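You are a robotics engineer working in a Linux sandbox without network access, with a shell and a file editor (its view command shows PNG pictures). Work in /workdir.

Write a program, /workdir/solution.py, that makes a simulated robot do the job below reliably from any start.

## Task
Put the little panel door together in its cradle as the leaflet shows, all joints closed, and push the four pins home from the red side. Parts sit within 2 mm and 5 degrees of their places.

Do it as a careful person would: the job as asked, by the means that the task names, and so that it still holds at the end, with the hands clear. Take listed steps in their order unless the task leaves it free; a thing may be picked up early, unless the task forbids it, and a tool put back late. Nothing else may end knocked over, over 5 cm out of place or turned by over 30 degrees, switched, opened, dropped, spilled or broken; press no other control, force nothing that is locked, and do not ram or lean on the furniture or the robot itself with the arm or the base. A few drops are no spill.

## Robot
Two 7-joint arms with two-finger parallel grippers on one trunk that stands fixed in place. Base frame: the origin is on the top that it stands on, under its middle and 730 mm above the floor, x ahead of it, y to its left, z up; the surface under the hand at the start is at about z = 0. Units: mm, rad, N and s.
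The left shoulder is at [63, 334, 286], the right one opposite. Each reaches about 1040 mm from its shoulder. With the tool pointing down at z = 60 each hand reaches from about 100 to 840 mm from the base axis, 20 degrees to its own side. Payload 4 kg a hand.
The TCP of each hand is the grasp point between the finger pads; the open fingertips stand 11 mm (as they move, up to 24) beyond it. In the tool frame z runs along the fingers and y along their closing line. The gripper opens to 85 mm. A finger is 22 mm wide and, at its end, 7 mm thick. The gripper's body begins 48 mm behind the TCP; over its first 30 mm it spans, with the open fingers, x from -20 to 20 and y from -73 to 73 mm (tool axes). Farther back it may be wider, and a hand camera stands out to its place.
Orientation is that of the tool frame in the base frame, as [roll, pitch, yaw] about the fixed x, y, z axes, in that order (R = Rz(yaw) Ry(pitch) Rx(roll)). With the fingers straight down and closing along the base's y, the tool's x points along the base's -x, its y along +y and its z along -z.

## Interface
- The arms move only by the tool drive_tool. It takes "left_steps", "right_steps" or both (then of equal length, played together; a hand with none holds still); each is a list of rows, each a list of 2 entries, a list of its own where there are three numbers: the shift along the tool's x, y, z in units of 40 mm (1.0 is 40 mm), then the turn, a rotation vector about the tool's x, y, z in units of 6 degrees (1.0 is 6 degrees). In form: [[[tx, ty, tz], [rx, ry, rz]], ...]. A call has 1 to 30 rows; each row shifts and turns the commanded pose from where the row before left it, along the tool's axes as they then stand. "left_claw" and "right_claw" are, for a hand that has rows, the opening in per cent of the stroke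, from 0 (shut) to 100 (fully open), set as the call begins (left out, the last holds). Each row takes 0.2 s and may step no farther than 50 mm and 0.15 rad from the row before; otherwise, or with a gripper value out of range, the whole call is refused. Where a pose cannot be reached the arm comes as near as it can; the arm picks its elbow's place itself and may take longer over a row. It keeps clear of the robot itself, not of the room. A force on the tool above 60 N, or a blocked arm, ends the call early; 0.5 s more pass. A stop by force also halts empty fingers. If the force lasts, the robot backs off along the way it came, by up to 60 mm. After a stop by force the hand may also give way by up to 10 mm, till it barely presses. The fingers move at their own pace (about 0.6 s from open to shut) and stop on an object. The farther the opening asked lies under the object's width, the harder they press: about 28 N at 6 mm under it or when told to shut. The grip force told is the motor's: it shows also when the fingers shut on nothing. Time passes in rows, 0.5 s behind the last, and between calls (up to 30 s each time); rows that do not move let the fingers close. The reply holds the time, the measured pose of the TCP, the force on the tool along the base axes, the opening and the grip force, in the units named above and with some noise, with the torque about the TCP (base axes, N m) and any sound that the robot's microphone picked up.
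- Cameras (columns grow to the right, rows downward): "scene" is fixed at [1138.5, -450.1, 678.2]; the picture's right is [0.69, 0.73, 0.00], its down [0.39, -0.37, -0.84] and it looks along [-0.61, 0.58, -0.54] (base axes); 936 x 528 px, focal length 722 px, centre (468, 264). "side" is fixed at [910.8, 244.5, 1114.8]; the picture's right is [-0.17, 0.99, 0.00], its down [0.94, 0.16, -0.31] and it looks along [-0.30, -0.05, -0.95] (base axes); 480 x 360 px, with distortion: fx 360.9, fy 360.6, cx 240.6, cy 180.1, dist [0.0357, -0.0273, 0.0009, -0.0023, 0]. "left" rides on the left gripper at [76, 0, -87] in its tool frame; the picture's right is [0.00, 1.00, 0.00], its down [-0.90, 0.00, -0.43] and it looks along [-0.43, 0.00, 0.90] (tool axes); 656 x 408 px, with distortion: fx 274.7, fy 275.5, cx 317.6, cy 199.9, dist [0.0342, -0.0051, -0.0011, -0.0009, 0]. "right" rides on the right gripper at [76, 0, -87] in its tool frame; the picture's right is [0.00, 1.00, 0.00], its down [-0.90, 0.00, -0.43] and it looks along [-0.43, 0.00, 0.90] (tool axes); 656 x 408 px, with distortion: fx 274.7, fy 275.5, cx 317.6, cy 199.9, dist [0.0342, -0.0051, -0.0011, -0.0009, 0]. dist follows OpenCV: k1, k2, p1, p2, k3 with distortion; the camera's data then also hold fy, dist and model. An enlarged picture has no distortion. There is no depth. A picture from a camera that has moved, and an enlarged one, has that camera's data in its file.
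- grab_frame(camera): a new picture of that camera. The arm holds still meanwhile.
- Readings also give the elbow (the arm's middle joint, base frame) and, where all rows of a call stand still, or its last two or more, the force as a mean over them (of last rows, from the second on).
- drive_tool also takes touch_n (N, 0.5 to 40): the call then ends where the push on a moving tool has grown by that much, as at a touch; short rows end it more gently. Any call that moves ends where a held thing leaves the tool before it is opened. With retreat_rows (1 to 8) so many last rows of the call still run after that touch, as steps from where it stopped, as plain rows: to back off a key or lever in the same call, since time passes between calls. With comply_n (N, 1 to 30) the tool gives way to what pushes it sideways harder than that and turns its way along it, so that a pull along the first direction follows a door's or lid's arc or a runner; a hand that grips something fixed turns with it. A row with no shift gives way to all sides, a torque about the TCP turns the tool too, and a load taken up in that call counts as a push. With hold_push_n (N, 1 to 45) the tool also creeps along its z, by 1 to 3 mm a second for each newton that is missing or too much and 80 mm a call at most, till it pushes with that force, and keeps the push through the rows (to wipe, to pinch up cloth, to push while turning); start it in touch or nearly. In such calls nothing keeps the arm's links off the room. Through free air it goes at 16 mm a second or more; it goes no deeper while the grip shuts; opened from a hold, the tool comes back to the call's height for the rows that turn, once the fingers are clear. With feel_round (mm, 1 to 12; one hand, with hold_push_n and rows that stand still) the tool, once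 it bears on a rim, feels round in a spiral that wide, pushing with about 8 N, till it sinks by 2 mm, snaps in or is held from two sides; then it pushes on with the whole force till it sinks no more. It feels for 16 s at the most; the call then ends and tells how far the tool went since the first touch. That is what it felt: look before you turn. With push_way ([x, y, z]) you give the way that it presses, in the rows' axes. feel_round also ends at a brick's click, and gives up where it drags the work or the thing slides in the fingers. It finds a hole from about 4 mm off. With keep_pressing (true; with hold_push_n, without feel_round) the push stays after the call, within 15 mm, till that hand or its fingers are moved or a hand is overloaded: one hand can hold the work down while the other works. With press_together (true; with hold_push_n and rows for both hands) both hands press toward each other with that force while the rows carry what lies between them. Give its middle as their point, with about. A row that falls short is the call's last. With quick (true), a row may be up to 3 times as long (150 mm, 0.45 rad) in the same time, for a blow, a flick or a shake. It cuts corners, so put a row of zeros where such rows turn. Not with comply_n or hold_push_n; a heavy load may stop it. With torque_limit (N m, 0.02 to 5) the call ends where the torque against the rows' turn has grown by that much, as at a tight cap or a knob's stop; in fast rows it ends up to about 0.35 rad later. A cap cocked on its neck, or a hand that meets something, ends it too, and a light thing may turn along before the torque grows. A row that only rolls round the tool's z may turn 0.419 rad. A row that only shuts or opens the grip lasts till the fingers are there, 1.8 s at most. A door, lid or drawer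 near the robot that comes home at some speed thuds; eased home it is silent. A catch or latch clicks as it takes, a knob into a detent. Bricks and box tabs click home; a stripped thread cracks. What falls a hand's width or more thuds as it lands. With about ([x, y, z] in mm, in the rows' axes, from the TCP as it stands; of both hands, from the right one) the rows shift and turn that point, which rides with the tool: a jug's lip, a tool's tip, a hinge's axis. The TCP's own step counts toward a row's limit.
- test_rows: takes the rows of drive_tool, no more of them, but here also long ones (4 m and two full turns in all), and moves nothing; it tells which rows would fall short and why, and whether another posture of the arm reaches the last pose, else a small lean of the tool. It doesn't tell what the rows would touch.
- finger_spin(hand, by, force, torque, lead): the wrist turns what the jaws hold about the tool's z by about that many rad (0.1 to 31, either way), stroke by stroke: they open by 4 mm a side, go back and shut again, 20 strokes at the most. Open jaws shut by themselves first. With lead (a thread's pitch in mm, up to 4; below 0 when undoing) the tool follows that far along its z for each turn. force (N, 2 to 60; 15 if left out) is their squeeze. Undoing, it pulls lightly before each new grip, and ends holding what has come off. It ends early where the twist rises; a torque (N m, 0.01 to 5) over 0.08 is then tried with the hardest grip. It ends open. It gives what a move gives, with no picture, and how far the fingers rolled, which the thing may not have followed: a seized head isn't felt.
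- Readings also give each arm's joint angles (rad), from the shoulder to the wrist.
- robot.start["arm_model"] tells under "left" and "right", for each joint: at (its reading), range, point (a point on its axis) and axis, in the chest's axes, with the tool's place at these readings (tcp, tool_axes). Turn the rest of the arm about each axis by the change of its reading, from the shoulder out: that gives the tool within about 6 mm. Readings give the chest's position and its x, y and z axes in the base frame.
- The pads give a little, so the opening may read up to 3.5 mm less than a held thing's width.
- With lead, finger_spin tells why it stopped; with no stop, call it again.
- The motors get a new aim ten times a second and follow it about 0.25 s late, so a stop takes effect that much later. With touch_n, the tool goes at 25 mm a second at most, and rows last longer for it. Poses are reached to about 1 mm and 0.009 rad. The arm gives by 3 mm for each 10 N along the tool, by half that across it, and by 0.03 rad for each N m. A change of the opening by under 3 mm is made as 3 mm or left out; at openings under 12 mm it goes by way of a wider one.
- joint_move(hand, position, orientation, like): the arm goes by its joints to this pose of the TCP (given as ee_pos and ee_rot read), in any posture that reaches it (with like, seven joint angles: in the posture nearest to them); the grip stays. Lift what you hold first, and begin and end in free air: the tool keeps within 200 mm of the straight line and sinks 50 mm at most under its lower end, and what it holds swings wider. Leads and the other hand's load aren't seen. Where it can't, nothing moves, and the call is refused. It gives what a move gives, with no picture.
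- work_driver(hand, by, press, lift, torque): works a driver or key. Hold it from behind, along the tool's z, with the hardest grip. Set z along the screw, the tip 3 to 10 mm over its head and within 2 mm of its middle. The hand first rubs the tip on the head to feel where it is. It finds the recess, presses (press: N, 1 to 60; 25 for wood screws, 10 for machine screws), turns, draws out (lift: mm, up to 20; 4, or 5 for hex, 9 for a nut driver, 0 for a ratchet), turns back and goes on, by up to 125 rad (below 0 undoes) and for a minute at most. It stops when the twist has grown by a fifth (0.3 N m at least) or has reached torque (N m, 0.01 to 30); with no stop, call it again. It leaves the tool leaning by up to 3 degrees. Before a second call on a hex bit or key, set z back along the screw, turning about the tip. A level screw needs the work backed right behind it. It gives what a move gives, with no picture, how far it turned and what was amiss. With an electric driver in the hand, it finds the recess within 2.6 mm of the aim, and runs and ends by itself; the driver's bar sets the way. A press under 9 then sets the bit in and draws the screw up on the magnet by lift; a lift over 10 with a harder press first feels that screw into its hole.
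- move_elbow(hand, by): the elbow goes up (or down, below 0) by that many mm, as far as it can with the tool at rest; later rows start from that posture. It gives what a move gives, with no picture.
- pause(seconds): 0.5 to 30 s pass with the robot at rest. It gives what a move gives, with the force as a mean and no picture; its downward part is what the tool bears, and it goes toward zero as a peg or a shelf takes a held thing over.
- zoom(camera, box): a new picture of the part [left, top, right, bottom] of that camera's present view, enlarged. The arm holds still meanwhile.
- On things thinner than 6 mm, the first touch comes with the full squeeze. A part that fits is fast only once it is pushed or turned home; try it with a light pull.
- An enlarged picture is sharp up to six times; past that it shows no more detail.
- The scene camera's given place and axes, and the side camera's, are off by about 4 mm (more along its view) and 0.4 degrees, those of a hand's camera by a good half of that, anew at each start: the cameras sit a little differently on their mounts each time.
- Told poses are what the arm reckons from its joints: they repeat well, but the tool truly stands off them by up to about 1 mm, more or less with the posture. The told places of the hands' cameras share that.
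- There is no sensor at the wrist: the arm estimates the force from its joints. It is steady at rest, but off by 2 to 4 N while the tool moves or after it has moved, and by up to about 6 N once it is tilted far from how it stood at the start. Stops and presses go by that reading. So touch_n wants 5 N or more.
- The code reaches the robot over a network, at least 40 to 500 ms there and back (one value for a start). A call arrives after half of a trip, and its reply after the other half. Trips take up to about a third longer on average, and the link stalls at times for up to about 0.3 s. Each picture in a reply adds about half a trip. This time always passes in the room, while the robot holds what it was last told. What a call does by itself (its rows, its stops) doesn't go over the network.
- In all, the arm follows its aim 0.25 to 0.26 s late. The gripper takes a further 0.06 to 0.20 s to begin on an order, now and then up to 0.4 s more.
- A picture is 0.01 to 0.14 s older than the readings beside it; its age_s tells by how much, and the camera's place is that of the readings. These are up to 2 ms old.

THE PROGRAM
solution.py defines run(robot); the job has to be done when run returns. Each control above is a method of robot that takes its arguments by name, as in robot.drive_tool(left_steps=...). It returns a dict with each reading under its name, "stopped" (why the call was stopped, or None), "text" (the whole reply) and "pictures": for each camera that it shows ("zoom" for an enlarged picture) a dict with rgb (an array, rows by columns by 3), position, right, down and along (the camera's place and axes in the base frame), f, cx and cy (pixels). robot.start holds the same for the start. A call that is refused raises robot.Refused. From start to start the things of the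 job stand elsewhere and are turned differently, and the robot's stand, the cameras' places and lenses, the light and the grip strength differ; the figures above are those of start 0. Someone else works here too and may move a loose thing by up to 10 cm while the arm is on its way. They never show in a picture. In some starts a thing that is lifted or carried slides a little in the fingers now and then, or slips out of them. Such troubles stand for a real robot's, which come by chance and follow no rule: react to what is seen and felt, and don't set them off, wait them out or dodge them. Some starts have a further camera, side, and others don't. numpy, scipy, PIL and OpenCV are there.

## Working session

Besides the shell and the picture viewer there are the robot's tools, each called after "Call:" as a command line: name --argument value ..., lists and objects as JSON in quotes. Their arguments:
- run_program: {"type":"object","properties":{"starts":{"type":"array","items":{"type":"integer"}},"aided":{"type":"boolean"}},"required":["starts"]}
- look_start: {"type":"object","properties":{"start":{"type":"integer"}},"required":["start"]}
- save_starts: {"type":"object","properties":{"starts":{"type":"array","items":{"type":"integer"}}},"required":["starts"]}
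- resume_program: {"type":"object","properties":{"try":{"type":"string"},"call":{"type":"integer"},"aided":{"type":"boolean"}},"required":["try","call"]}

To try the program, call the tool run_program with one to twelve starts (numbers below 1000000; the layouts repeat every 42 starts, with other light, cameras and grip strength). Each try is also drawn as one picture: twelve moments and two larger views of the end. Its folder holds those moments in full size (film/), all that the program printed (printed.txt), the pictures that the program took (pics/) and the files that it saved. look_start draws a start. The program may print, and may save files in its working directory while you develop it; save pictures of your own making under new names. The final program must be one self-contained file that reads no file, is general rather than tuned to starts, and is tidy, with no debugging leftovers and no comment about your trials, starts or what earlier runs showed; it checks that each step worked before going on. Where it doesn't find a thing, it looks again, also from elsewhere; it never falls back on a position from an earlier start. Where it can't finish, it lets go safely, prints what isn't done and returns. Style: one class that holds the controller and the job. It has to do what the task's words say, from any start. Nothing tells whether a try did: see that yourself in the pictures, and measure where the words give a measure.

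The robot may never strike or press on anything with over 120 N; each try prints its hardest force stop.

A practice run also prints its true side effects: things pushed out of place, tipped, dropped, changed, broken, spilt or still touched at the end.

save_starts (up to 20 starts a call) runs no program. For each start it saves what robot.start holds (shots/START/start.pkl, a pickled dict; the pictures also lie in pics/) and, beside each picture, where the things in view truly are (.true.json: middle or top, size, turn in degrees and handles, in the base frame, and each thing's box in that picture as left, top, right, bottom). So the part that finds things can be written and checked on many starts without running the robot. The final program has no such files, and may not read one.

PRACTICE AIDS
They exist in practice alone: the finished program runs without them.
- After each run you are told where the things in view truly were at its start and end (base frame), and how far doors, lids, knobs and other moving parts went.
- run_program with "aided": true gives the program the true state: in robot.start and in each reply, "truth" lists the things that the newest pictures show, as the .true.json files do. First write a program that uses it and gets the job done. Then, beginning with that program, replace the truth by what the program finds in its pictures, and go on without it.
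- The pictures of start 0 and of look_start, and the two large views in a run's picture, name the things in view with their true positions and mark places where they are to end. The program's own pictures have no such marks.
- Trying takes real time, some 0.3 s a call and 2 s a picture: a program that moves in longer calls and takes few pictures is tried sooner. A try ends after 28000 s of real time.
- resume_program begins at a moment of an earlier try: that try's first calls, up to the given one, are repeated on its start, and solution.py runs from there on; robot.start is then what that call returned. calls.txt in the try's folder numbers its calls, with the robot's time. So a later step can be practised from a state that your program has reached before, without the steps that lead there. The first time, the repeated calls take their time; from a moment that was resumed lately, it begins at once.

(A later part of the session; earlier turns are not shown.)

```bash
cd /workdir && cat dev/d_find.py
```

```text
# ---------------------------------------------------------------- finding things

@cached
def colour_maps(view):
    """For each colour, how well each pixel agrees with it, from -1 to 1."""
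    _, warm, yellow = np.moveaxis(tones(view, 1.0), -1, 0)
    agree, table = np.zeros((7,) + warm.shape, np.float32), np.percentile(warm, 60)
    agree[OAK] = np.minimum((yellow - 0.13) / 0.06, (warm - 0.3) / 0.1)
    agree[OAK] = np.where(view.rgb[..., 1] > 215, np.maximum(agree[OAK], (yellow - 0.02) / 0.06), agree[OAK])
    agree[BEECH] = np.maximum(np.minimum((yellow - 0.02) / 0.08, (warm - 0.2) / 0.15), (view.rgb[..., 1] - 235.0) / 15)
    agree[GREY] = (table - 0.2 - warm) / 0.1
    agree[PAPER] = 0.45    # it takes the colour of whatever light falls on it
    agree[RED] = np.minimum((-0.2 - yellow) / 0.08, (-0.25 * warm - yellow) / 0.08)
    agree[WALNUT] = np.minimum((0.05 - yellow) / 0.06, (warm - 0.2) / 0.15)
    return np.tanh(agree)


@cached
def edge_maps(view, blur):
    """For each of twelve directions, how much nearer each pixel is to such an edge than those round it."""
    image = tones(view, 0.8) * np.float32([1, 0.7, 0.7])
    gx, gy = cv2.Sobel(image, -1, 1, 0) / 4, cv2.Sobel(image, -1, 0, 1) / 4
    xx, xy, yy = (gx * gx).sum(-1), (gx * gy).sum(-1), (gy * gy).sum(-1)
    angle, strength = 0.5 * np.arctan2(2 * xy, xx - yy), np.sqrt(np.hypot(2 * xy, xx - yy))
    ridge = cv2.Canny(*(np.int16(1000 * strength * f(angle)) for f in (np.cos, np.sin)), 30, 50, L2gradient=True) > 0
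    sure = ridge * strength ** 2 / (strength ** 2 + 0.09 ** 2)
    maps = []
    for k in range(12):
        edges = np.float32(sure * np.exp(-(wrap(2 * angle - k * np.pi / 6) / 0.5) ** 2))
        near = np.minimum(cv2.GaussianBlur(edges, (0, 0), blur) * 2.5 * blur, 1)
        maps.append(np.float16(near - cv2.blur(near, (31, 31))))
    return np.array(maps)


def on_edges(view, uv, run, blur=1.5):
    direction = np.rint(np.arctan2(run[..., 1], run[..., 0]) * 12 / np.pi + 6).astype(int) % 12
    return edge_maps(view, blur)[(direction, *pixels(view, uv))] * in_frame(view, uv)


@cached
def segments(view):
    """The straight edges of a view, as the pixels at their ends, the longest first."""
    image, detector = tones(view, 0.5), cv2.createLineSegmentDetector(quant=1.5)
    found = [detector.detect(np.uint8(np.clip(128 + (image - np.median(image, (0, 1))) @ mix, 0, 255)))[0]
             for mix in ((80, 0, 0), (0, 110, 110))]
    ends = np.concatenate([np.zeros((0, 1, 4))] + [f for f in found if f is not None]).reshape(-1, 2, 2)
    length = np.linalg.norm(ends[:, 1] - ends[:, 0], axis=1)
    return ends[np.argsort(-length)[:(length > 16).sum()]]


def segments_beside(view, colour, most):
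    """The longest straight edges that have this colour on one side."""
    ends = segments(view)
    run = ends[:, 1] - ends[:, 0]
    along = ends[:, :1] + np.linspace(0.1, 0.9, 7)[:, None] * run[:, None]
    side = 3 * unit(run)[:, None, ::-1] * (-1, 1)
    agree = [colour_maps(view)[colour][pixels(view, along + s * side)].mean(1) for s in (-1, 1)]
    return ends[np.maximum(*agree) > -0.05][:most]


def rough_scores(form, poses, views, count=70, blur=1.5):
    """How well the pictures bear out a thing of this shape at each pose, whatever may hide it."""
    rng = np.random.default_rng(0)
    odds = form.span * form.convex
    k = rng.choice(len(odds), min(count, np.count_nonzero(odds)), replace=False, p=odds / odds.sum())
    s = slice(0, count // 2)
    score, poses = np.zeros(len(poses)), poses.astype(np.float32)
    for view, first in product(views, range(0, len(poses), 4000)):
        M = inverse(view.T) @ poses[first:first + 4000]
        eye = inverse(M)[:, :3, 3]

        def pixel(points):
            p = apply(M, points)
            return view.f * p[..., :2] / np.maximum(p[..., 2:], 1) + view.centre

        def facing(normals, points):
            return eye @ normals.T > (normals * points).sum(1)

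        uv, spots = pixel(form.points[k]), pixel(form.spots[s])
        shown = facing(form.normals[k, 0], form.points[k]) | facing(form.normals[k, 1], form.points[k])
        edges = shown * on_edges(view, uv, pixel(form.points[k] + form.along[k]) - uv, blur)
        agree = colour_maps(view)[(form.spot_colours[s], *pixels(view, spots))] * in_frame(view, spots)
        score[first:first + 4000] += edges.mean(1) + 0.4 * (agree * facing(form.spot_normals[s], form.spots[s])).mean(1)
    return score / len(views)


def colour_support(part, views, screens):
    """How well the part's faces have their colours in the pictures, from -1 to 1."""
    form, agree = part.shape, [np.zeros(1)]
    for view in views:
        toward = unit(apply(inverse(part.T), view.T[:3, 3]) - form.spots)
        keep = in_sight(view, part, form.spots, screens, (toward * form.spot_normals).sum(1) > 0.25)
        uv = project(view, apply(part.T, form.spots[keep]))[0]
        agree.append(colour_maps(view)[(form.spot_colours[keep], *pixels(view, uv))])
    return np.concatenate(agree).mean()


def distinct(form, poses, scores, most, gap):
    """The best poses that lie at least gap mm from each better one."""
    poses = poses[np.argsort(-scores)[:3000]]
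    tips = form.boxes[:, :3, 3].mean(0) + np.diag(np.abs(form.corners).max(0))
    marks = np.stack([apply(poses @ same, tips) for same in form.same], 1)
    left, chosen = np.arange(len(poses)), []
    while len(left) and len(chosen) < most:
        chosen.append(left[0])
        left = left[np.linalg.norm(marks[left] - marks[left[0], 0], axis=-1).max(-1).min(-1) > gap]
    return poses[chosen]


STANDING = freedom((3, 3, 0.4), (0.1, 0.1, 1.2))
NUDGED = [freedom((shift, shift, 0.7), (0.1, 0.1, shift / 5)) for shift in (1.5, 7)]
LANDMARK_EDGES = {"cradle": (RED, [((0, -45, 40), X, 130), ((0, -65, 40), X, 130)]),
                  "leaflet": (PAPER, [((0, -96, 1), X, 210), ((0, 55, 263), X, 210)])}
LANDMARK_EDGES["rail board"] = LANDMARK_EDGES["stile board"] = (
    GREY, [((s * 125, 0, 9), Y, 155) for s in (-1, 1)] + [((0, s * 155, 9), X, 125) for s in (-1, 1)])


def find_standing(kind, views, known):
    """A thing that stands on the table: its best pose with one of its level edges on an edge in a picture."""
    colour, edges = LANDMARK_EDGES[kind]
    poses = [np.zeros((0, 4, 4))]
    for view, (middle, way, half) in product(views, edges):
        look = rays(view, segments_beside(view, colour, 60))
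        ends = view.T[:3, 3] + look * (middle[2] - view.T[2, 3]) / np.minimum(look[..., 2:], -1e-3)
        for a, b in ends:
            slack = half - np.linalg.norm(b - a) / 2
            if -10 < slack < 0.7 * half and np.linalg.norm(a) < 1300:
                yaw = np.arctan2(*(b - a)[1::-1]) - np.arctan2(way[1], way[0]) + np.array([[0], [np.pi]])
                R, shift = axis_turn(Z, yaw), np.arange(-slack - 10, slack + 11, 8)[:, None]
                poses.append(pose(R, (a + b) / 2 + shift * unit(b - a) - R @ middle).reshape(-1, 4, 4))
    poses, form, screens = np.concatenate(poses), SHAPES[kind], boxes_of(known)
    best = Record(score=-np.inf)
    poses = distinct(form, poses, rough_scores(form, poses, views, 90, 2.5), 10, 25)
    for T in [*poses, *poses[:3] @ pose(turn(np.pi * Z))]:
        found = thing(kind, T)
        fit([found], views, screens, freedom((8, 8, 0.4), (0.1, 0.1, 2)), (4, 3, 2))
        share, amount = edge_support([found], views, screens, 2.5)
        found.share, found.amount, found.colour = share, amount, colour_support(found, views, screens)
        found.score = (share - 0.4 + 0.3 * found.colour) * np.sqrt(amount)
        if found.score > best.score and clearance(boxes_of([found]), screens) > -6:
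            best = found
    return best


def lines_in_space(views, colour, centre, radius, screens, most):
    """Straight edges of things of this colour round centre, matched between views, as the points at their ends."""
    looks = [rays(view, segments_beside(view, colour, 140)) for view in views]
    lines = [np.zeros((0, 2, 3))]
    for (one, a), (other, b) in combinations(zip(views, looks), 2):
        eye, base = one.T[:3, 3], other.T[:3, 3] - one.T[:3, 3]
        normals, own = unit(np.cross(b[:, 0], b[:, 1])), unit(np.cross(a[:, 0], a[:, 1]))
        i, j = np.nonzero(np.abs(own @ normals.T) < np.cos(7 * DEG))
        rate = np.einsum("nkc,nc->nk", a[i], normals[j])
        ends = eye + a[i] * ((normals[j] @ base)[:, None] / np.where(np.abs(rate) < 1e-6, 1e-6, rate))[..., None]
        run = b[j, 1] - b[j, 0]
        at = np.einsum("nkc,nc->nk", unit(ends - eye - base) - b[j, :1], run) / (run ** 2).sum(1)[:, None]
        overlap = np.minimum(at.max(1), 1) - np.maximum(at.min(1), 0)
        length = np.linalg.norm(ends[:, 1] - ends[:, 0], axis=1)
        lines.append(ends[(overlap > 0.6 * np.minimum(np.ptp(at, axis=1), 1)) & (length > 28) & (length < 285)
                          & (ends[..., 2].min(1) > -4) & (ends[..., 2].max(1) < 260)
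                          & (np.linalg.norm(ends.mean(1) - centre, axis=1) < radius)])
    lines = np.concatenate(lines)
    points = lines[:, :1] + np.linspace(0.05, 0.95, 9)[:, None] * (lines[:, 1:] - lines[:, :1])
    taken = inside(box_planes(grown(screens, 2.0)), points.reshape(-1, 3)).reshape(-1, 9).mean(1)
    lines, points = lines[taken < 0.6], points[taken < 0.6]
    length, score = np.linalg.norm(lines[:, 1] - lines[:, 0], axis=1), np.zeros(len(lines))
    for view in views:
        uv = project(view, points)[0]
        score += np.maximum(on_edges(view, uv, uv[:, -1:] - uv[:, :1], 1.0).mean(1), 0) ** 2
    left, chosen = np.argsort(-score * np.minimum(length, 110) ** 0.3), []
    while len(left) and len(chosen) < most:
        a, b = lines[left[0]]
        chosen.append(left[0])
        left = left[np.linalg.norm(np.cross(lines[left] - a, unit(b - a)), axis=-1).max(1) > 3.5]
    return lines[chosen]


# The axis along which a part's long edges run, half their length, and how far they lie from its middle.
LONG_EDGES = {"stile": [(X, 135, 18, 9)], "end rail": [(Z, RAIL_BODY, 18, 9)],
              "panel": [(Z, 62.5, 47.5, 2.6), (X, 46, 66, 1.5)]}
INTERLOCK = 11.0    # how far one part may seem to reach into another, as a tenon does that lies in a groove


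def poses_on_lines(form, edge, lines, views):
    """Poses of a part that put this edge of it on one of the lines."""
    axis, half, wide, thick = edge
    slack = half - np.linalg.norm(lines[:, 1] - lines[:, 0], axis=1) / 2
    lines, slack = lines[slack > -8], np.maximum(slack[slack > -8], 0) + 3
    way = unit(lines[:, 1] - lines[:, 0])
    rolls = pose(axis_turn(Z, np.linspace(0, 2 * np.pi, int(wide * 4 / 3), endpoint=False)))
    corners = np.concatenate([rolls @ pose(frame(axis, Y).T, (wide, side, 0)) for side in (-thick, thick)])
    poses = pose(frame(way, Z + 1e-3 * X), lines.mean(1))[:, None] @ corners
    score = rough_scores(form, poses.reshape(-1, 4, 4), views, 40).reshape(poses.shape[:2])
    poses = np.take_along_axis(poses, np.argsort(-score)[:, :4, None, None], 1)
    poses = np.concatenate([np.zeros((0, 4, 4, 4))] + [shifted(T, np.arange(-s, s, 4)[:, None, None] * w)
                                                      for T, s, w in zip(poses, slack, way)]).reshape(-1, 4, 4)
    return poses[apply(poses, form.corners)[..., 2].min(1) > -7]


def variants(part):
    """What the part might also be, as far as its outer size tells."""
    if part.kind == "panel":
        return [thing("panel", part.T)]
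    if part.kind == "stile":
        return [thing("stile", part.T @ pose(turn(angle * X))) for angle in (0, np.pi)]
    return [thing("centre rail", part.T)] + [thing("end rail", part.T @ pose(turn(angle * Z))) for angle in (0, np.pi)]


def judge(part, views, screens, within=1.2):
    """Scores a part that has been fitted: the edges that it explains, less those that it lacks."""
    part.share, part.amount = edge_support([part], views, screens, within)
    part.colour = colour_support(part, views, screens)
    part.score = (part.share - 0.42 + 0.25 * min(part.colour - 0.4, 0.1)) * part.amount
    return part.score


def loose(part, shift, reach):
    """The freedom to shift by that much and to turn till the part's far points have moved by reach."""
    size = np.abs(part.shape.corners).max(0)
    return freedom(shift, np.minimum(reach / DEG / np.hypot(size[[1, 2, 0]], size[[2, 0, 1]]), 8), part.T[:3, :3])


def best_variant(part, views, screens):
    """Makes the part the variant that fits best."""
    options = variants(part)
    for option in options:
        fit([option], views, screens, loose(option, 1.5, 1.5), (1.5, 1.0))
        judge(option, views, screens)
    vars(part).update(vars(max(options, key=lambda option: option.score)))


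def tones_on(part, view, screens, rows, normal):
    """The tones along those rows of points on a face of the part that the view shows, and how well it shows them."""
    points = rows.reshape(-1, 3)
    shown = np.zeros(len(points), bool)
    shown[in_sight(view, part, points + 0.3 * normal, screens, ~shown)] = True
    shown = shown.reshape(len(rows), -1).all(1)
    facing = unit(apply(inverse(part.T), view.T[:3, 3]) - points.mean(0)) @ normal
    if facing < 0.2 or shown.mean() < 0.25:
        return np.zeros(rows.shape), 0.0
    uv, depth = project(view, apply(part.T, rows[shown]))
    sharp = np.clip(6 * facing * view.f / depth.mean() - 2, 0, 5) / 5
    return tones(view, 0.6)[pixels(view, uv)], sharp * min(2 * shown.mean(), 1)


def groove_sign(part, views, screens, face, along):
    """The evidence for a groove in the face with this middle: across it, the tone does not change evenly."""
    across, sign = np.linspace(-6.5, 6.5, 14), 0.0
    for view in views:
        tone, sure = tones_on(part, view, screens, face + along[:, None] + across[:, None] * Y, unit(face))
        profile = np.median(tone - tone.mean(1, keepdims=True), axis=0) * (1, 0.7, 0.7)
        uneven = profile - profile.mean(0) - np.outer(across, across @ profile) / (across @ across)
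        sign += sure * np.clip((np.sqrt(uneven.var(0).sum()) - 0.047) / 0.015, -1, 1)
    return sign


def hole_sign(part, views, screens):
    """The evidence for holes in a rail's tenons: their middles differ in tone from both sides."""
    sign = 0.0
    for view, side, end in product(views, (1, -1), (1, -1)):
        hole = np.array((0, 2.8 * side, 71 * end))
        beside = circle(hole, 0.5, Y, 8)
        rows = np.stack([circle(hole, 1.6, Y, 8), beside + 7 * X, beside - 7 * X], 1)
        tone, sure = tones_on(part, view, screens, rows, side * Y)
        step = np.linalg.norm(np.median(tone[:, 1:] - tone[:, :1], axis=0), axis=-1).min()
        sign += 0.5 * sure * np.clip((step - 0.2) / 0.1, -1, 1)
    return sign


def identify(part, views, screens):
    """The variant of a stile or rail that its grooves and holes point to, and by how much it leads."""
    if part.kind == "stile":
        along = np.r_[-100:-18:6, 20:101:6][:, None] * X
        signs = [groove_sign(part, views, screens, s * 18 * Z, along) for s in (1, -1)]
        pattern = [(1, -1), (-1, 1)]
    else:
        signs = [groove_sign(part, views, screens, s * 18 * X, np.r_[-52:53:4][:, None] * Z) for s in (1, -1)]
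        signs.append(hole_sign(part, views, screens))
        pattern = [(1, 1, -1), (1, -1, 1), (-1, 1, 1)]
    odds = np.array(pattern) @ np.tanh(np.array(signs) / 2)
    return variants(part)[odds.argmax()], np.diff(np.sort(odds))[-1]


def revise(part, variant):
    """Makes the part that variant of itself; tells whether this changes it."""
    changed = variant.kind != part.kind or apart(variant.T, part.T)[1] > 1
    if changed:
        vars(part).update(vars(variant))
    return changed


def hidden_support(part, views, known):
    """How much of the known things' outline shows in the pictures, though the part would hide it if it were there."""
    near = [t for t in known if clearance(boxes_of([part]), boxes_of([t]), 150) < 120]
    others = [t for t in known if not among(t, near)]
    free, screened = (np.prod(edge_support(near, views, boxes_of(screens), 1.2, 1)) for screens in (others, others + [part]))
    return free - screened


def find_wooden(kind, count, views, known, centre, radius):
    """Up to count rails, stiles or panels, lying any way, that are not among the known things."""
    found, form = [], SHAPES[kind]
    for _ in range(count + 1):
        screens = np.concatenate([ROOM[:1], boxes_of(known + found)])
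        lines = lines_in_space(views, form.spot_colours[0], centre, radius, screens[1:], 70)
        poses = np.concatenate([poses_on_lines(form, edge, lines, views) for edge in LONG_EDGES[kind]])
        poses = poses[clearance(placed(poses, form.boxes[:1]), screens, 1) > -INTERLOCK]
        tried = [thing(kind, T) for T in distinct(form, poses, rough_scores(form, poses, views), 16, 12)]
        for part in tried:
            fit([part], views, screens, loose(part, 3, 3), (2, 1.3))
            judge(part, views, screens)
        before = len(found)
        for part in sorted(tried, key=lambda part: -part.score):
            screens = np.concatenate([ROOM[:1], boxes_of(known + found)])
            if len(found) == count or part.share < 0.35 or clearance(boxes_of([part])[:1], screens) < -INTERLOCK:
                continue
            for shift in (5, 2):
                fit([part], views, screens, loose(part, shift, shift), (2, 1.3))
                best_variant(part, views, screens)
            needed = 0.68 if len(found) > before else 0.62 if clearance(boxes_of([part]), screens) < -3.5 else 0.55
            if (part.share > needed and part.share + 0.4 * part.colour > 0.72 and part.amount > 50
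                    and clearance(boxes_of([part])[:1], screens) > -INTERLOCK
                    and hidden_support(part, views, known + found) < 0.35 * part.share * part.amount):
                found.append(part)
        if len(found) in (before, count):
            break
    return found


@cached
def red_spots(view):
    """The middles and areas, in pixels, of the view's red patches."""
    _, warm, yellow = np.moveaxis(tones(view, 1.0), -1, 0)
    red = (warm - yellow) / 2
    mask = np.uint8((yellow < np.median(yellow) - 0.25) & (red > 0.4) & (yellow < -0.4 * red))
    _, _, stats, middles = cv2.connectedComponentsWithStats(cv2.morphologyEx(mask, cv2.MORPH_OPEN, np.ones((3, 3))))
    return middles[1:], stats[1:, cv2.CC_STAT_AREA]


def red_heads(views, known, centre):
    """Points round centre where a pin's head may be: at red patches of its size, and all over the cradle's red label."""
    def reddest(points, most):
        points = points[~inside(box_planes(grown(boxes_of(known), 2)), points)]
        votes = sum((colour_maps(view)[RED][pixels(view, uv)] + 0.5) * in_frame(view, uv)
                    for view in views for uv in project(view, points)[:1])
        order = np.argsort(-votes)
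        return points[order[(votes[order] > 0.5) & (np.linalg.norm(points[order] - centre, axis=1) < 450)][:most]]

    heads = [np.zeros((0, 3))]
    for view, height in product(views, (7.5, 16.5, 38, 47)):
        middles, areas = red_spots(view)
        look = rays(view, middles)
        far = (height - view.T[2, 3]) / np.minimum(look[:, 2], -1e-3)
        size = areas * (far / view.f) ** 2 * np.abs(look @ view.T[:3, 2]) ** 3
        heads.append((view.T[:3, 3] + look * far[:, None])[(size > 70) & (size < 1100) & (far < 800)])
    cradle = next(t for t in known if t.kind == "cradle")
    label = apply(cradle.T, list(product(range(-145, 146, 5), range(-68, -29, 5), [47.5])))
    return np.r_[reddest(np.concatenate(heads), 60), reddest(label, 300)]


def best_pin(poses, views, screens):
    """The pin that fits best, starting from these poses."""
    tried = [thing("pin", T) for T in poses]
    for part, shift in product(tried, (3, 1.5)):
        fit([part], views, screens, loose(part, shift, shift), (2, 1.3))
        judge(part, views, screens)
    return max(tried, key=lambda part: part.score)


def reversed_pin(pin, views, screens):
    """The best fit of the pin with its shaft at the other end of its head."""
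    head, across = apply(pin.T, PIN_HEAD), unit(np.cross(Z + 0.01 * X, pin.T[:3, 2]))
    return best_pin(pose(turn(np.outer(np.pi + np.r_[0, 0.4, -0.4], across)), head) @ shifted(pin.T, -head), views, screens)


def find_pins(count, views, known, centre):
    """Up to count pins, lying or standing, that are not among the known things."""
    form, heads, found = SHAPES["pin"], red_heads(views, known, centre), []
    yaw = np.arange(24) * 15 * DEG
    turns = np.concatenate([frame(turn(yaw[:, None] * Z) @ (np.cos(tip) * X + np.sin(tip) * Z), Z)
                            for tip in (0, 0.3, -0.4)] + [[np.eye(3), turn(np.pi * X)]])
    poses = (pose(turns, heads[:, None]) @ pose(p=-PIN_HEAD)).reshape(-1, 4, 4)
    scores = rough_scores(form, poses, views, 60)
    for _ in range(count + 4):
        screens = np.concatenate([ROOM[:1], boxes_of(known + found)])
        free = clearance(placed(poses, form.boxes), screens, 1) > -7
        poses, scores = poses[free], scores[free]
        if len(found) == count or not len(poses):
            break
        near = np.linalg.norm(apply(poses, [PIN_HEAD])[:, 0] - apply(poses[scores.argmax()], PIN_HEAD), axis=1) < 14
        starts = []
        for T in poses[near][np.argsort(-scores[near])]:
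            if len(starts) < 5 and all(T[:3, 2] @ other[:3, 2] < 0.9 for other in starts):
                starts.append(T)
        best, poses, scores = best_pin(starts, views, screens), poses[~near], scores[~near]
        best = max(best, reversed_pin(best, views, screens), key=lambda part: part.score)
        core = np.linspace(4, 20, 5)[:, None] * Z
        alone = all(np.linalg.norm(apply(best.T, core) - apply(other.T, core)[:, None], axis=-1).min() > 12
                    for other in known + found if other.kind == "pin")
        if (best.share > 0.58 and best.colour > (0.55 if best.T[2, 3] > BASE_TOP else 0.25) and best.amount > 30
                and alone and clearance(boxes_of([best]), screens) > -6):
            found.append(best)
    return found


def find_panels(board, views, known):
    """The panels in the board's stands that are not among the known things."""
    found, screens = [], boxes_of(known)
    for at in PANEL_STANDS:
        panel = thing("panel", board.T @ pose(p=at) @ PANEL_IN_STAND)
        if clearance(boxes_of([panel]), boxes_of([t for t in known if t.kind == "panel"])) > 0:
            fit([panel], views, screens, freedom(1, (2, 1, 1), panel.T[:3, :3]))
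            judge(panel, views, screens)
            log("panel", panel.share, panel.amount, panel.colour)
            if panel.share > 0.48 and panel.colour > -0.2 and panel.amount > 30:
                found.append(panel)
    return found
```

```bash
cd /workdir && cat dev/f_survey.py dev/d_grasp.py
```

```text
    def looks_round(self, hand, centre, radius, distance, lean, headings):
        """Pictures of a place from these compass headings, each leaning that many degrees off the vertical."""
        ways = [turn(h * DEG * Z) @ (np.sin(lean * DEG), 0, np.cos(lean * DEG)) for h in headings]
        return [view for view in (self.look(hand, centre, radius, distance, way) for way in ways) if view]

    def screens(self, *leave_out):
        return boxes_of([t for t in self.things if not among(t, leave_out)])

    def nearer_hand(self, point):
        return min(HANDS, key=lambda hand: np.linalg.norm(point - self.arms[hand].shoulder))

    def use(self, hand):
        """Gets the other hand out of this one's way."""
        self.park(other_hand(hand))

    # ------------------------------------------------------------ the survey

    def find_landmarks(self):
        """Finds the cradle, the two boards and the leaflet in wide pictures."""
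        rounds = [("left", (560, 480), (540, 180), (380, 250)), ("right", (520, -110), (290, -170)),
                  ("left", (700, 300), (450, 650), (450, 0)), ("right", (450, 60), (600, -300), (200, -350))]
        found, views = {}, {hand: [] for hand in HANDS}
        for number, (hand, *spots) in enumerate(rounds):
            self.use(hand)
            views[hand] += [v for v in (self.look(hand, np.r_[spot, 0], 900, 500) for spot in spots) if v]
            for kind in LANDMARK_EDGES:
                if kind not in found and (kind != "stile board" or number and "rail board" in found):
                    best = find_standing(kind, views[hand], list(found.values()))
                    log(kind, hand, vars(best).get("share"), best.score)
                    if best.score > 5 - number / 2 and best.share > 0.45:
                        found[kind] = best
            if len(found) == len(LANDMARK_EDGES):
                return found
        raise Stuck("cannot find the " + " or the ".join(set(LANDMARK_EDGES) - set(found)))

    def align_camera(self, hand, mark):
        """Finds how the camera truly sits on the hand, from pictures of a landmark at three rolls of the wrist."""
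        poses = pose(pointing_down(np.arange(12) * 30 * DEG), mark.T[:3, 3] + 270 * Z)
        rolls, views = postures(self.arms[hand], poses, 0)[0][:, 6], []
        for roll in np.array([2.3, 0.2, -1.9]) * np.sign(self.joints(hand)[6]):
            if self.travel_to_any(hand, poses, 3 * np.abs(rolls - roll)):
                views.append(self.shoot(hand, mark.T[:3, 3] + 30 * Z, 170))
        if len(views) < 3:
            views += self.looks_round(hand, mark.T[:3, 3] + 30 * Z, 170, 330, 25, (90, 180, 270))
        options = [thing(mark.kind, mark.T @ pose(turn(angle * Z))) for angle in (0, np.pi)]
        for option in options:
            option.fix = calibrate(option, views, self.screens(mark))
            for view in views:
                view.T = view.told @ option.fix
            option.share = edge_support([option], views, self.screens(mark))[0]
        best = max(options, key=lambda option: option.share)
        log("calibrated", hand, [o.share for o in options], best.fix[:3, 3])
        mark.T, self.mount_fix[hand] = best.T, best.fix
        for view in views:
            view.T = view.told @ best.fix
        return views

    def inspect(self, hand, part, views):
        """Looks at a stile or rail till it is clear what it is and where its groove lies; tells whether that is news."""
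        grooved, plain = part.T[:3, 2 if part.kind == "stile" else 0], part.T[:3, 1]
        side = unit((grooved if abs(grooved[2]) < 0.75 else plain) * (1, 1, 0))
        side *= np.sign(side @ (self.arms[hand].shoulder - part.T[:3, 3]))
        ways = [sign * side + slant * np.cross(Z, side) + rise * Z
                for rise, slant in ((1.1, 0.3), (1.4, -0.8), (1.4, 0.9)) for sign in (1, -1)]
        views = list(views) if part.kind == "stile" else []
        while True:
            best, lead = identify(part, views, self.screens(part))
            log("identify", best.kind, best.T[:3, 3], best.T[:3, 2], lead, len(views))
            if lead > 1.2 and len(views) > 1 or not ways:
                break
            view = self.look(hand, part.T[:3, 3], part.shape.radius + 20, 230, ways.pop(0))
            if view:
                views.append(view)
                fit([part], views, self.screens(part), loose(part, 1.5, 1.5))
        return lead > 0.3 and revise(part, best)

    def missing(self):
        """How many of each family of parts are still to be found."""
        lack = Counter(family(place.kind) for step in self.steps for place in step)
        return lack - Counter(family(t.kind) for t in self.things)

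    def nearest_board(self, T):
        return min(self.boards, key=lambda board: apart(board.T, T)[0])

    def in_hand(self, part):
        return any(hold and hold.part is part for hold in self.held.values())

    def forget(self, part):
        self.things = [t for t in self.things if t is not part or self.in_hand(part)]

    def follow(self, board, views):
        """Keeps track of a board that may have been shifted, and of the parts on it."""
        seen, screens = thing(board.kind, board.T), self.screens(board)
        group = [board] + [part for part in self.loose_parts() if not self.in_hand(part)
                           and (np.abs(apply(inverse(board.T), part.T[:3, 3])) < board.shape.boxes[0, 3, :3])[:2].all()]
        share, amount = edge_support([board], views, screens)
        if share < 0.55 and amount > 60 and refit([seen], views, screens, NUDGED, 0.6) < DOUBTFUL and amount > 150:
            seen = find_standing(board.kind, views, [t for t in self.things if not among(t, group)])
            log("board found", vars(seen).get("T"), seen.score)
            if seen.score < 4 or apart(seen.T, board.T)[0] > 160:
                return
        log("  board", step_to(board.T, seen.T), edge_support([seen], views, screens))
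        nudge(group, step_to(board.T, seen.T))

    def update(self, hand, views, centre, families):
        """Forgets the loose parts that the views show to be gone, and finds missing ones of these families."""
        self.follow(self.nearest_board(pose(p=centre)), views)
        for part in [part for part in self.loose_parts() if np.linalg.norm(part.T[:3, 3] - centre) < 220]:
            seen, screens = thing(part.kind, part.T), self.screens(part)
            if refit([seen], views, screens, [loose(part, 2, 2)]) < 0.3 and edge_support([part], views, screens)[1] > 40:
                log("gone", part.kind, part.T[:3, 3])
                self.forget(part)
                families = [*families, family(part.kind)]
        before = len(self.things)
        for name in ("panel", "stile", "rail", "pin"):
            if name == "panel" and name in families and self.missing()[name]:
                self.things += find_panels(self.boards[1], views, self.things)
            lack = self.missing()[name] * (name in families)
            if lack and name == "pin":
                self.things += find_pins(lack, views, self.things, centre)
            elif lack:
                self.things += find_wooden("end rail" if name == "rail" else name, lack, views, self.things, centre, 450)
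        self.unknown_height = LYING
        for part in self.things[before:]:
            log("found", part.kind, part.T[:3, 3], part.share, part.amount, part.colour)
            if family(part.kind) in ("stile", "rail"):
                self.inspect(hand, part, views)

    def search(self, near, families, most=20, views=None):
        """Looks for missing parts round near and then further afield; tells whether any turned up."""
        start, end = (board.T[:3, 3] for board in self.boards)
        side = 190 * unit(np.cross(Z, end - start))
        spots = [start + along * (end - start) + across * side
                 for along, across in product(np.linspace(-0.25, 1.25, 6), (-1, 0, 1))]
        near, lack = near * (1, 1, 0), self.missing().total()
        spots = sorted((s for s in spots if np.linalg.norm(s - near) > 90), key=lambda s: np.linalg.norm(s - near))
        views = views or {hand: [] for hand in HANDS}
        for spot in [near, *spots][:most]:
            if not set(families) & set(self.missing()):
                break
            hand, self.unknown_height = self.nearer_hand(spot), UPRIGHT
            log("search", hand, spot, self.missing())
            self.use(hand)
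            if self.opening(hand) < 80:
                self.set_opening(hand, 85)
            more = self.looks_round(hand, spot + 15 * Z, 190, 340, 25, range(30, 360, 72 if spot is near else 120))
            views[hand] = (views[hand] + more)[-9:]
            keep("search", (views[hand], [(t.kind, t.T) for t in self.things], spot))
            self.update(hand, views[hand], spot, families)
        return self.missing().total() < lack

    def fence_in(self, leaflet):
        """Keeps the arms off the wall behind the leaflet, and off whatever lies beyond the two boards."""
        start, end = (board.T[:3, 3] for board in self.boards)
        along, back = unit(end - start), leaflet.T[:3, 1]
        axes = np.array([back, np.cross(Z, along), *(board.T[:3, k] for board in self.boards for k in (0, 1))])
        back = unit(np.round(0.7 * axes @ back) @ axes * (1, 1, 0))
        self.walls = np.array([wall(leaflet.T[:3, 3], back, 310), wall(start, -along, 400, TALLEST),
                               wall(end, along, 400, TALLEST)])

    def survey(self):
        """Finds everything that the job needs."""
        for hand in HANDS:
            self.move(hand, shifted(self.tool(hand), max(0, 340 - self.tool(hand)[2, 3]) * Z))
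        marks = self.find_landmarks()
        self.things, self.cradle = list(marks.values()), marks["cradle"]
        self.boards = marks["stile board"], marks["rail board"]
        self.fence_in(marks["leaflet"])
        for hand, mark, board, families in (("right", self.boards[0], self.boards[0], ("stile", "pin")),
                                            ("left", self.cradle, self.boards[1], ("panel", "rail"))):
            self.unknown_height = UPRIGHT
            self.use(hand)
            self.align_camera(hand, mark)
            views = self.looks_round(hand, board.T[:3, 3] + 15 * Z, 265, 410, 23, range(0, 360, 60))
            fit([board], views, self.screens(board), STANDING)
            refit([marks["leaflet"]], views, self.screens(marks["leaflet"]), [STANDING])
            keep("board", (views, [(t.kind, t.T) for t in self.things]))
            self.update(hand, views, board.T[:3, 3], families)
            self.search(board.T[:3, 3], families, 5, {hand: views, other_hand(hand): []})

    def find_door(self, hand):
        """Finds the cradle anew, with all that stands in it."""
        door, middle = [self.cradle, *self.placed_parts()], self.cradle.T[:3, 3]
        self.move(hand, shifted(self.tool(hand), 90 * Z))
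        self.unknown_height = TALLEST
        views = self.looks_round(hand, middle, 330, 520, 18, (0, 120, 240)) + [self.overview(middle, 330)]
        self.unknown_height = LYING
        found = find_standing("cradle", views, [t for t in self.things if not among(t, door)])
        log("door found", vars(found).get("T"), found.score, vars(found).get("share"))
        if found.score < 4:
            raise Stuck("cannot find the cradle again")
        nudge(door, step_to(self.cradle.T, found.T))


# ---------------------------------------------------------------- grasps and places

def grasps_on(closing, width, along, face, tips, enough, toll=0.0):
    """Grasps that close along an axis on a pair of faces, as rows of (pose, width, cost).

    face and tips give the faces' extent and the fingertips' places, along and across; enough is the
    area of pad on the face that makes a full grip.
    """
    axes = np.array([along, np.cross(closing, along)])
    pad = np.array(list(product(np.arange(0.5, 38), np.arange(-10.5, 11))))
    low, high = np.array([span(face[0]), span(face[1])]).T
    for angle, tip in product(np.arange(24) * 15 * DEG, product(*tips)):
        c, s = np.cos(angle), np.sin(angle)
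        touch = tip - pad @ np.array([(c, s), (-s, c)])
        touch = touch[((touch > low) & (touch < high)).all(1)]
        if len(touch) > 0.4 * enough:
            way = (c, s) @ axes
            cost = toll + 4 * max(1 - len(touch) / enough, 0) + abs(touch[:, 0].mean() - (low + high)[0] / 2) / 40
            for sign in (1, -1):
                yield pose(frame(way, sign * closing), tip @ axes - fingertip(width) * way), width, cost


def grasp_table(kind, *sets):
    """The grasps that leave the open hand clear of the part, without those that its symmetry repeats."""
    form, rows, seen = SHAPES[kind], [], set()
    for G, width, cost in (row for rows_of_set in sets for row in rows_of_set):
        key = min(tuple(np.round(S @ G + 1e-3, 1).ravel() + 0.0) for S in form.same[::len(form.same) // 12 * 6 or 1])
        if key not in seen:
            seen.add(key)
            rows.append((G, width, cost))
    G, width, cost = map(np.array, zip(*rows))
    free = clearance(placed(G, HAND_BODY), form.boxes) > 3
    for each in np.unique(width):
        free[width == each] &= clearance(placed(G[width == each], finger_boxes(each + 7)), form.boxes) > 1.5
    return Record(G=G[free], width=width[free], cost=cost[free])


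def rail_grasps(kind):
    places = (-45, -30, -15, 0, 15, 30, 45)
    return grasp_table(kind, grasps_on(X, 36, Z, (RAIL_BODY, 9), (places, (-6, -3, 0, 3, 6)), 270),
                       grasps_on(Y, 18, Z, (RAIL_BODY, 18), (places, (-12, -5, 5, 12)), 400),
                       *(grasps_on(X, 19.7, Z, ((s * 61, s * 80)[::s], 2.8), ((s * 64, s * 73), (-5, 0, 5)), 100, toll=7)
                         for s in (-1, 1)))


GRASPS = {
    "stile": grasp_table("stile", grasps_on(Y, 18, X, (135, 18), ((-60, -25, 0, 25, 60), (-8, -5, -2, 2, 5, 8)), 400),
                         grasps_on(Y, 18, X, (135, 18), ((-115, -90, 90, 115), (-2, 2)), 400, toll=5),
                         grasps_on(Y, 18, X, (135, 18), ((-25, 0, 25), (-11, 11)), 250, toll=5),
                         grasps_on(Z, 36, X, (135, 9), ((-60, 0, 60), (-6, -2, 2, 6)), 300)),
    "end rail": rail_grasps("end rail"), "centre rail": rail_grasps("centre rail"),
    "panel": grasp_table("panel", grasps_on(Y, 13.8, X, (24.6, 43.6), ((-10, 0, 10), (-28, -18, 0, 18, 28)), 480)),
    "pin": grasp_table("pin", grasps_on(Y, 15, Z, ((PIN_NECK, PIN_END), 1),
                                        ((2, 6, 10, 14, 18), (-10, -5, -3, -1, 1, 3, 5, 10)), 40),
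                       grasps_on(Z, 52, X, (2, 2), ((-5, 0, 5), (-5, 0, 5)), 16, toll=6))}


def presses():
    """The tool's poses, in a pin's frame, that set the shut fingers' tip, edge or side on the pin's head."""
    G, cost = [], []
    for angle, sign in product((0, 30, 45, 60, 75, 90), (1, -1)):
        way = turn(angle * DEG * Y) @ -Z
        tip = PIN_END * Z - 11 * (angle > 0) * np.cross(way, Y) + 6 * (angle == 90) * way
        G.append(pose(frame(way, sign * Y), tip - fingertip(0) * way))
        cost.append(float(angle == 90))
    return Record(G=np.array(G), width=np.zeros(len(G)), cost=np.array(cost))


PRESSES = presses()
SCOOP_OPENING, PANEL_LENGTH = 50.0, 133.0
PANEL_ENDS = np.array([same @ pose(p=(0, -1.3, -PANEL_LENGTH / 2)) for same in SHAPES["panel"].same])


def scooping(path, slope, roll, bite):
    """The tool's poses that set a fingertip bite mm under a flat panel's end, tip the panel up and go down over it.

    path holds the end's poses as it is first pushed along, with z across the panel and y up. In the last pose
    the panel's foot lies in the plane on which the fingers close.
    """
    share, foot = np.linspace(0, 1, 22)[:, None], pose(p=PANEL_LENGTH * Z)
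    tipped = path[-1] @ foot @ pose(turn((58 * DEG + np.arcsin(path[-1, 2, 2])) * share * X)) @ inverse(foot)
    pad = np.r_[path[:1] @ pose(turn(slope * X), -7 * Z), path @ pose(turn(slope * X), 3 * Z),
                tipped @ pose(turn((slope + (13 * DEG - slope) * share) * X), (3 + 10 * share ** 2) * Z)]
    pad = np.r_[pad, pad[-1] @ pose(p=np.linspace(0, 37 - bite, 5)[1:, None] * Z)]
    return pad @ pose(turn(roll * Z), (0, SCOOP_OPENING / 2, bite - fingertip(SCOOP_OPENING)))


# The side that is up where a part is laid down, and the angle from which it is left to fall on that side.
RESTS_ON = {"stile": [(Z, 0), (-Z, 0), (Y, 0)], "end rail": [(Y, 0), (X, 0), (-X, 0), (Y, 48), (Y, -48)],
            "centre rail": [(Y, 0), (X, 0), (Y, 48)], "panel": [], "pin": [(Y, 0)]}


def stop_on(T, out, place=None, aloft=False, after=None, snag=0.0):
    """An end of a part's move, at T, with the vector along which the part leaves it or comes to it.

    It is a place in the door, a meeting aloft, or else a spot where the part lies, or falls over to after.
    snag tells how far the part has to push others aside to leave.
    """
    return Record(T=T, out=out, place=place, aloft=aloft, after=T if after is None else after, snag=snag)


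def slot(name, kind, p, R=None, out=Z, depth=24.0, yields=False):
    """A part's place in the cradle's frame, entered from depth mm away toward out.

    Where something yields to a miss, the force does not tell of one.
    """
    return Record(name=name, kind=kind, T=pose(R, p), out=out, depth=depth, yields=yields, part=None)


def job_steps():
    """The leaflet's steps, each with the places that it fills."""
    sides = ((-1, "first"), (1, "second"))
    return [[slot("bottom stile", "stile", (0, 0, 58))],
            [slot("centre rail", "centre rail", (0, 0, 135))]
            + [slot(f"{name} end rail", "end rail", (s * MORTISE_PITCH, 0, 135), turn(np.pi * (s > 0) * Z))
               for s, name in sides],
            [slot(f"{name} panel", "panel", (s * MORTISE_PITCH / 2, 0, 134.8), depth=126) for s, name in sides],
            [slot("top stile", "stile", (0, 0, 212), turn(np.pi * X), yields=True)],
            *([slot(f"{name} {level} pin", "pin", (s * MORTISE_PITCH, -9 + PIN_NECK, z), frame(-Y, Z), -Y)
               for s, name in sides] for level, z in (("lower", 64), ("upper", 206)))]
```

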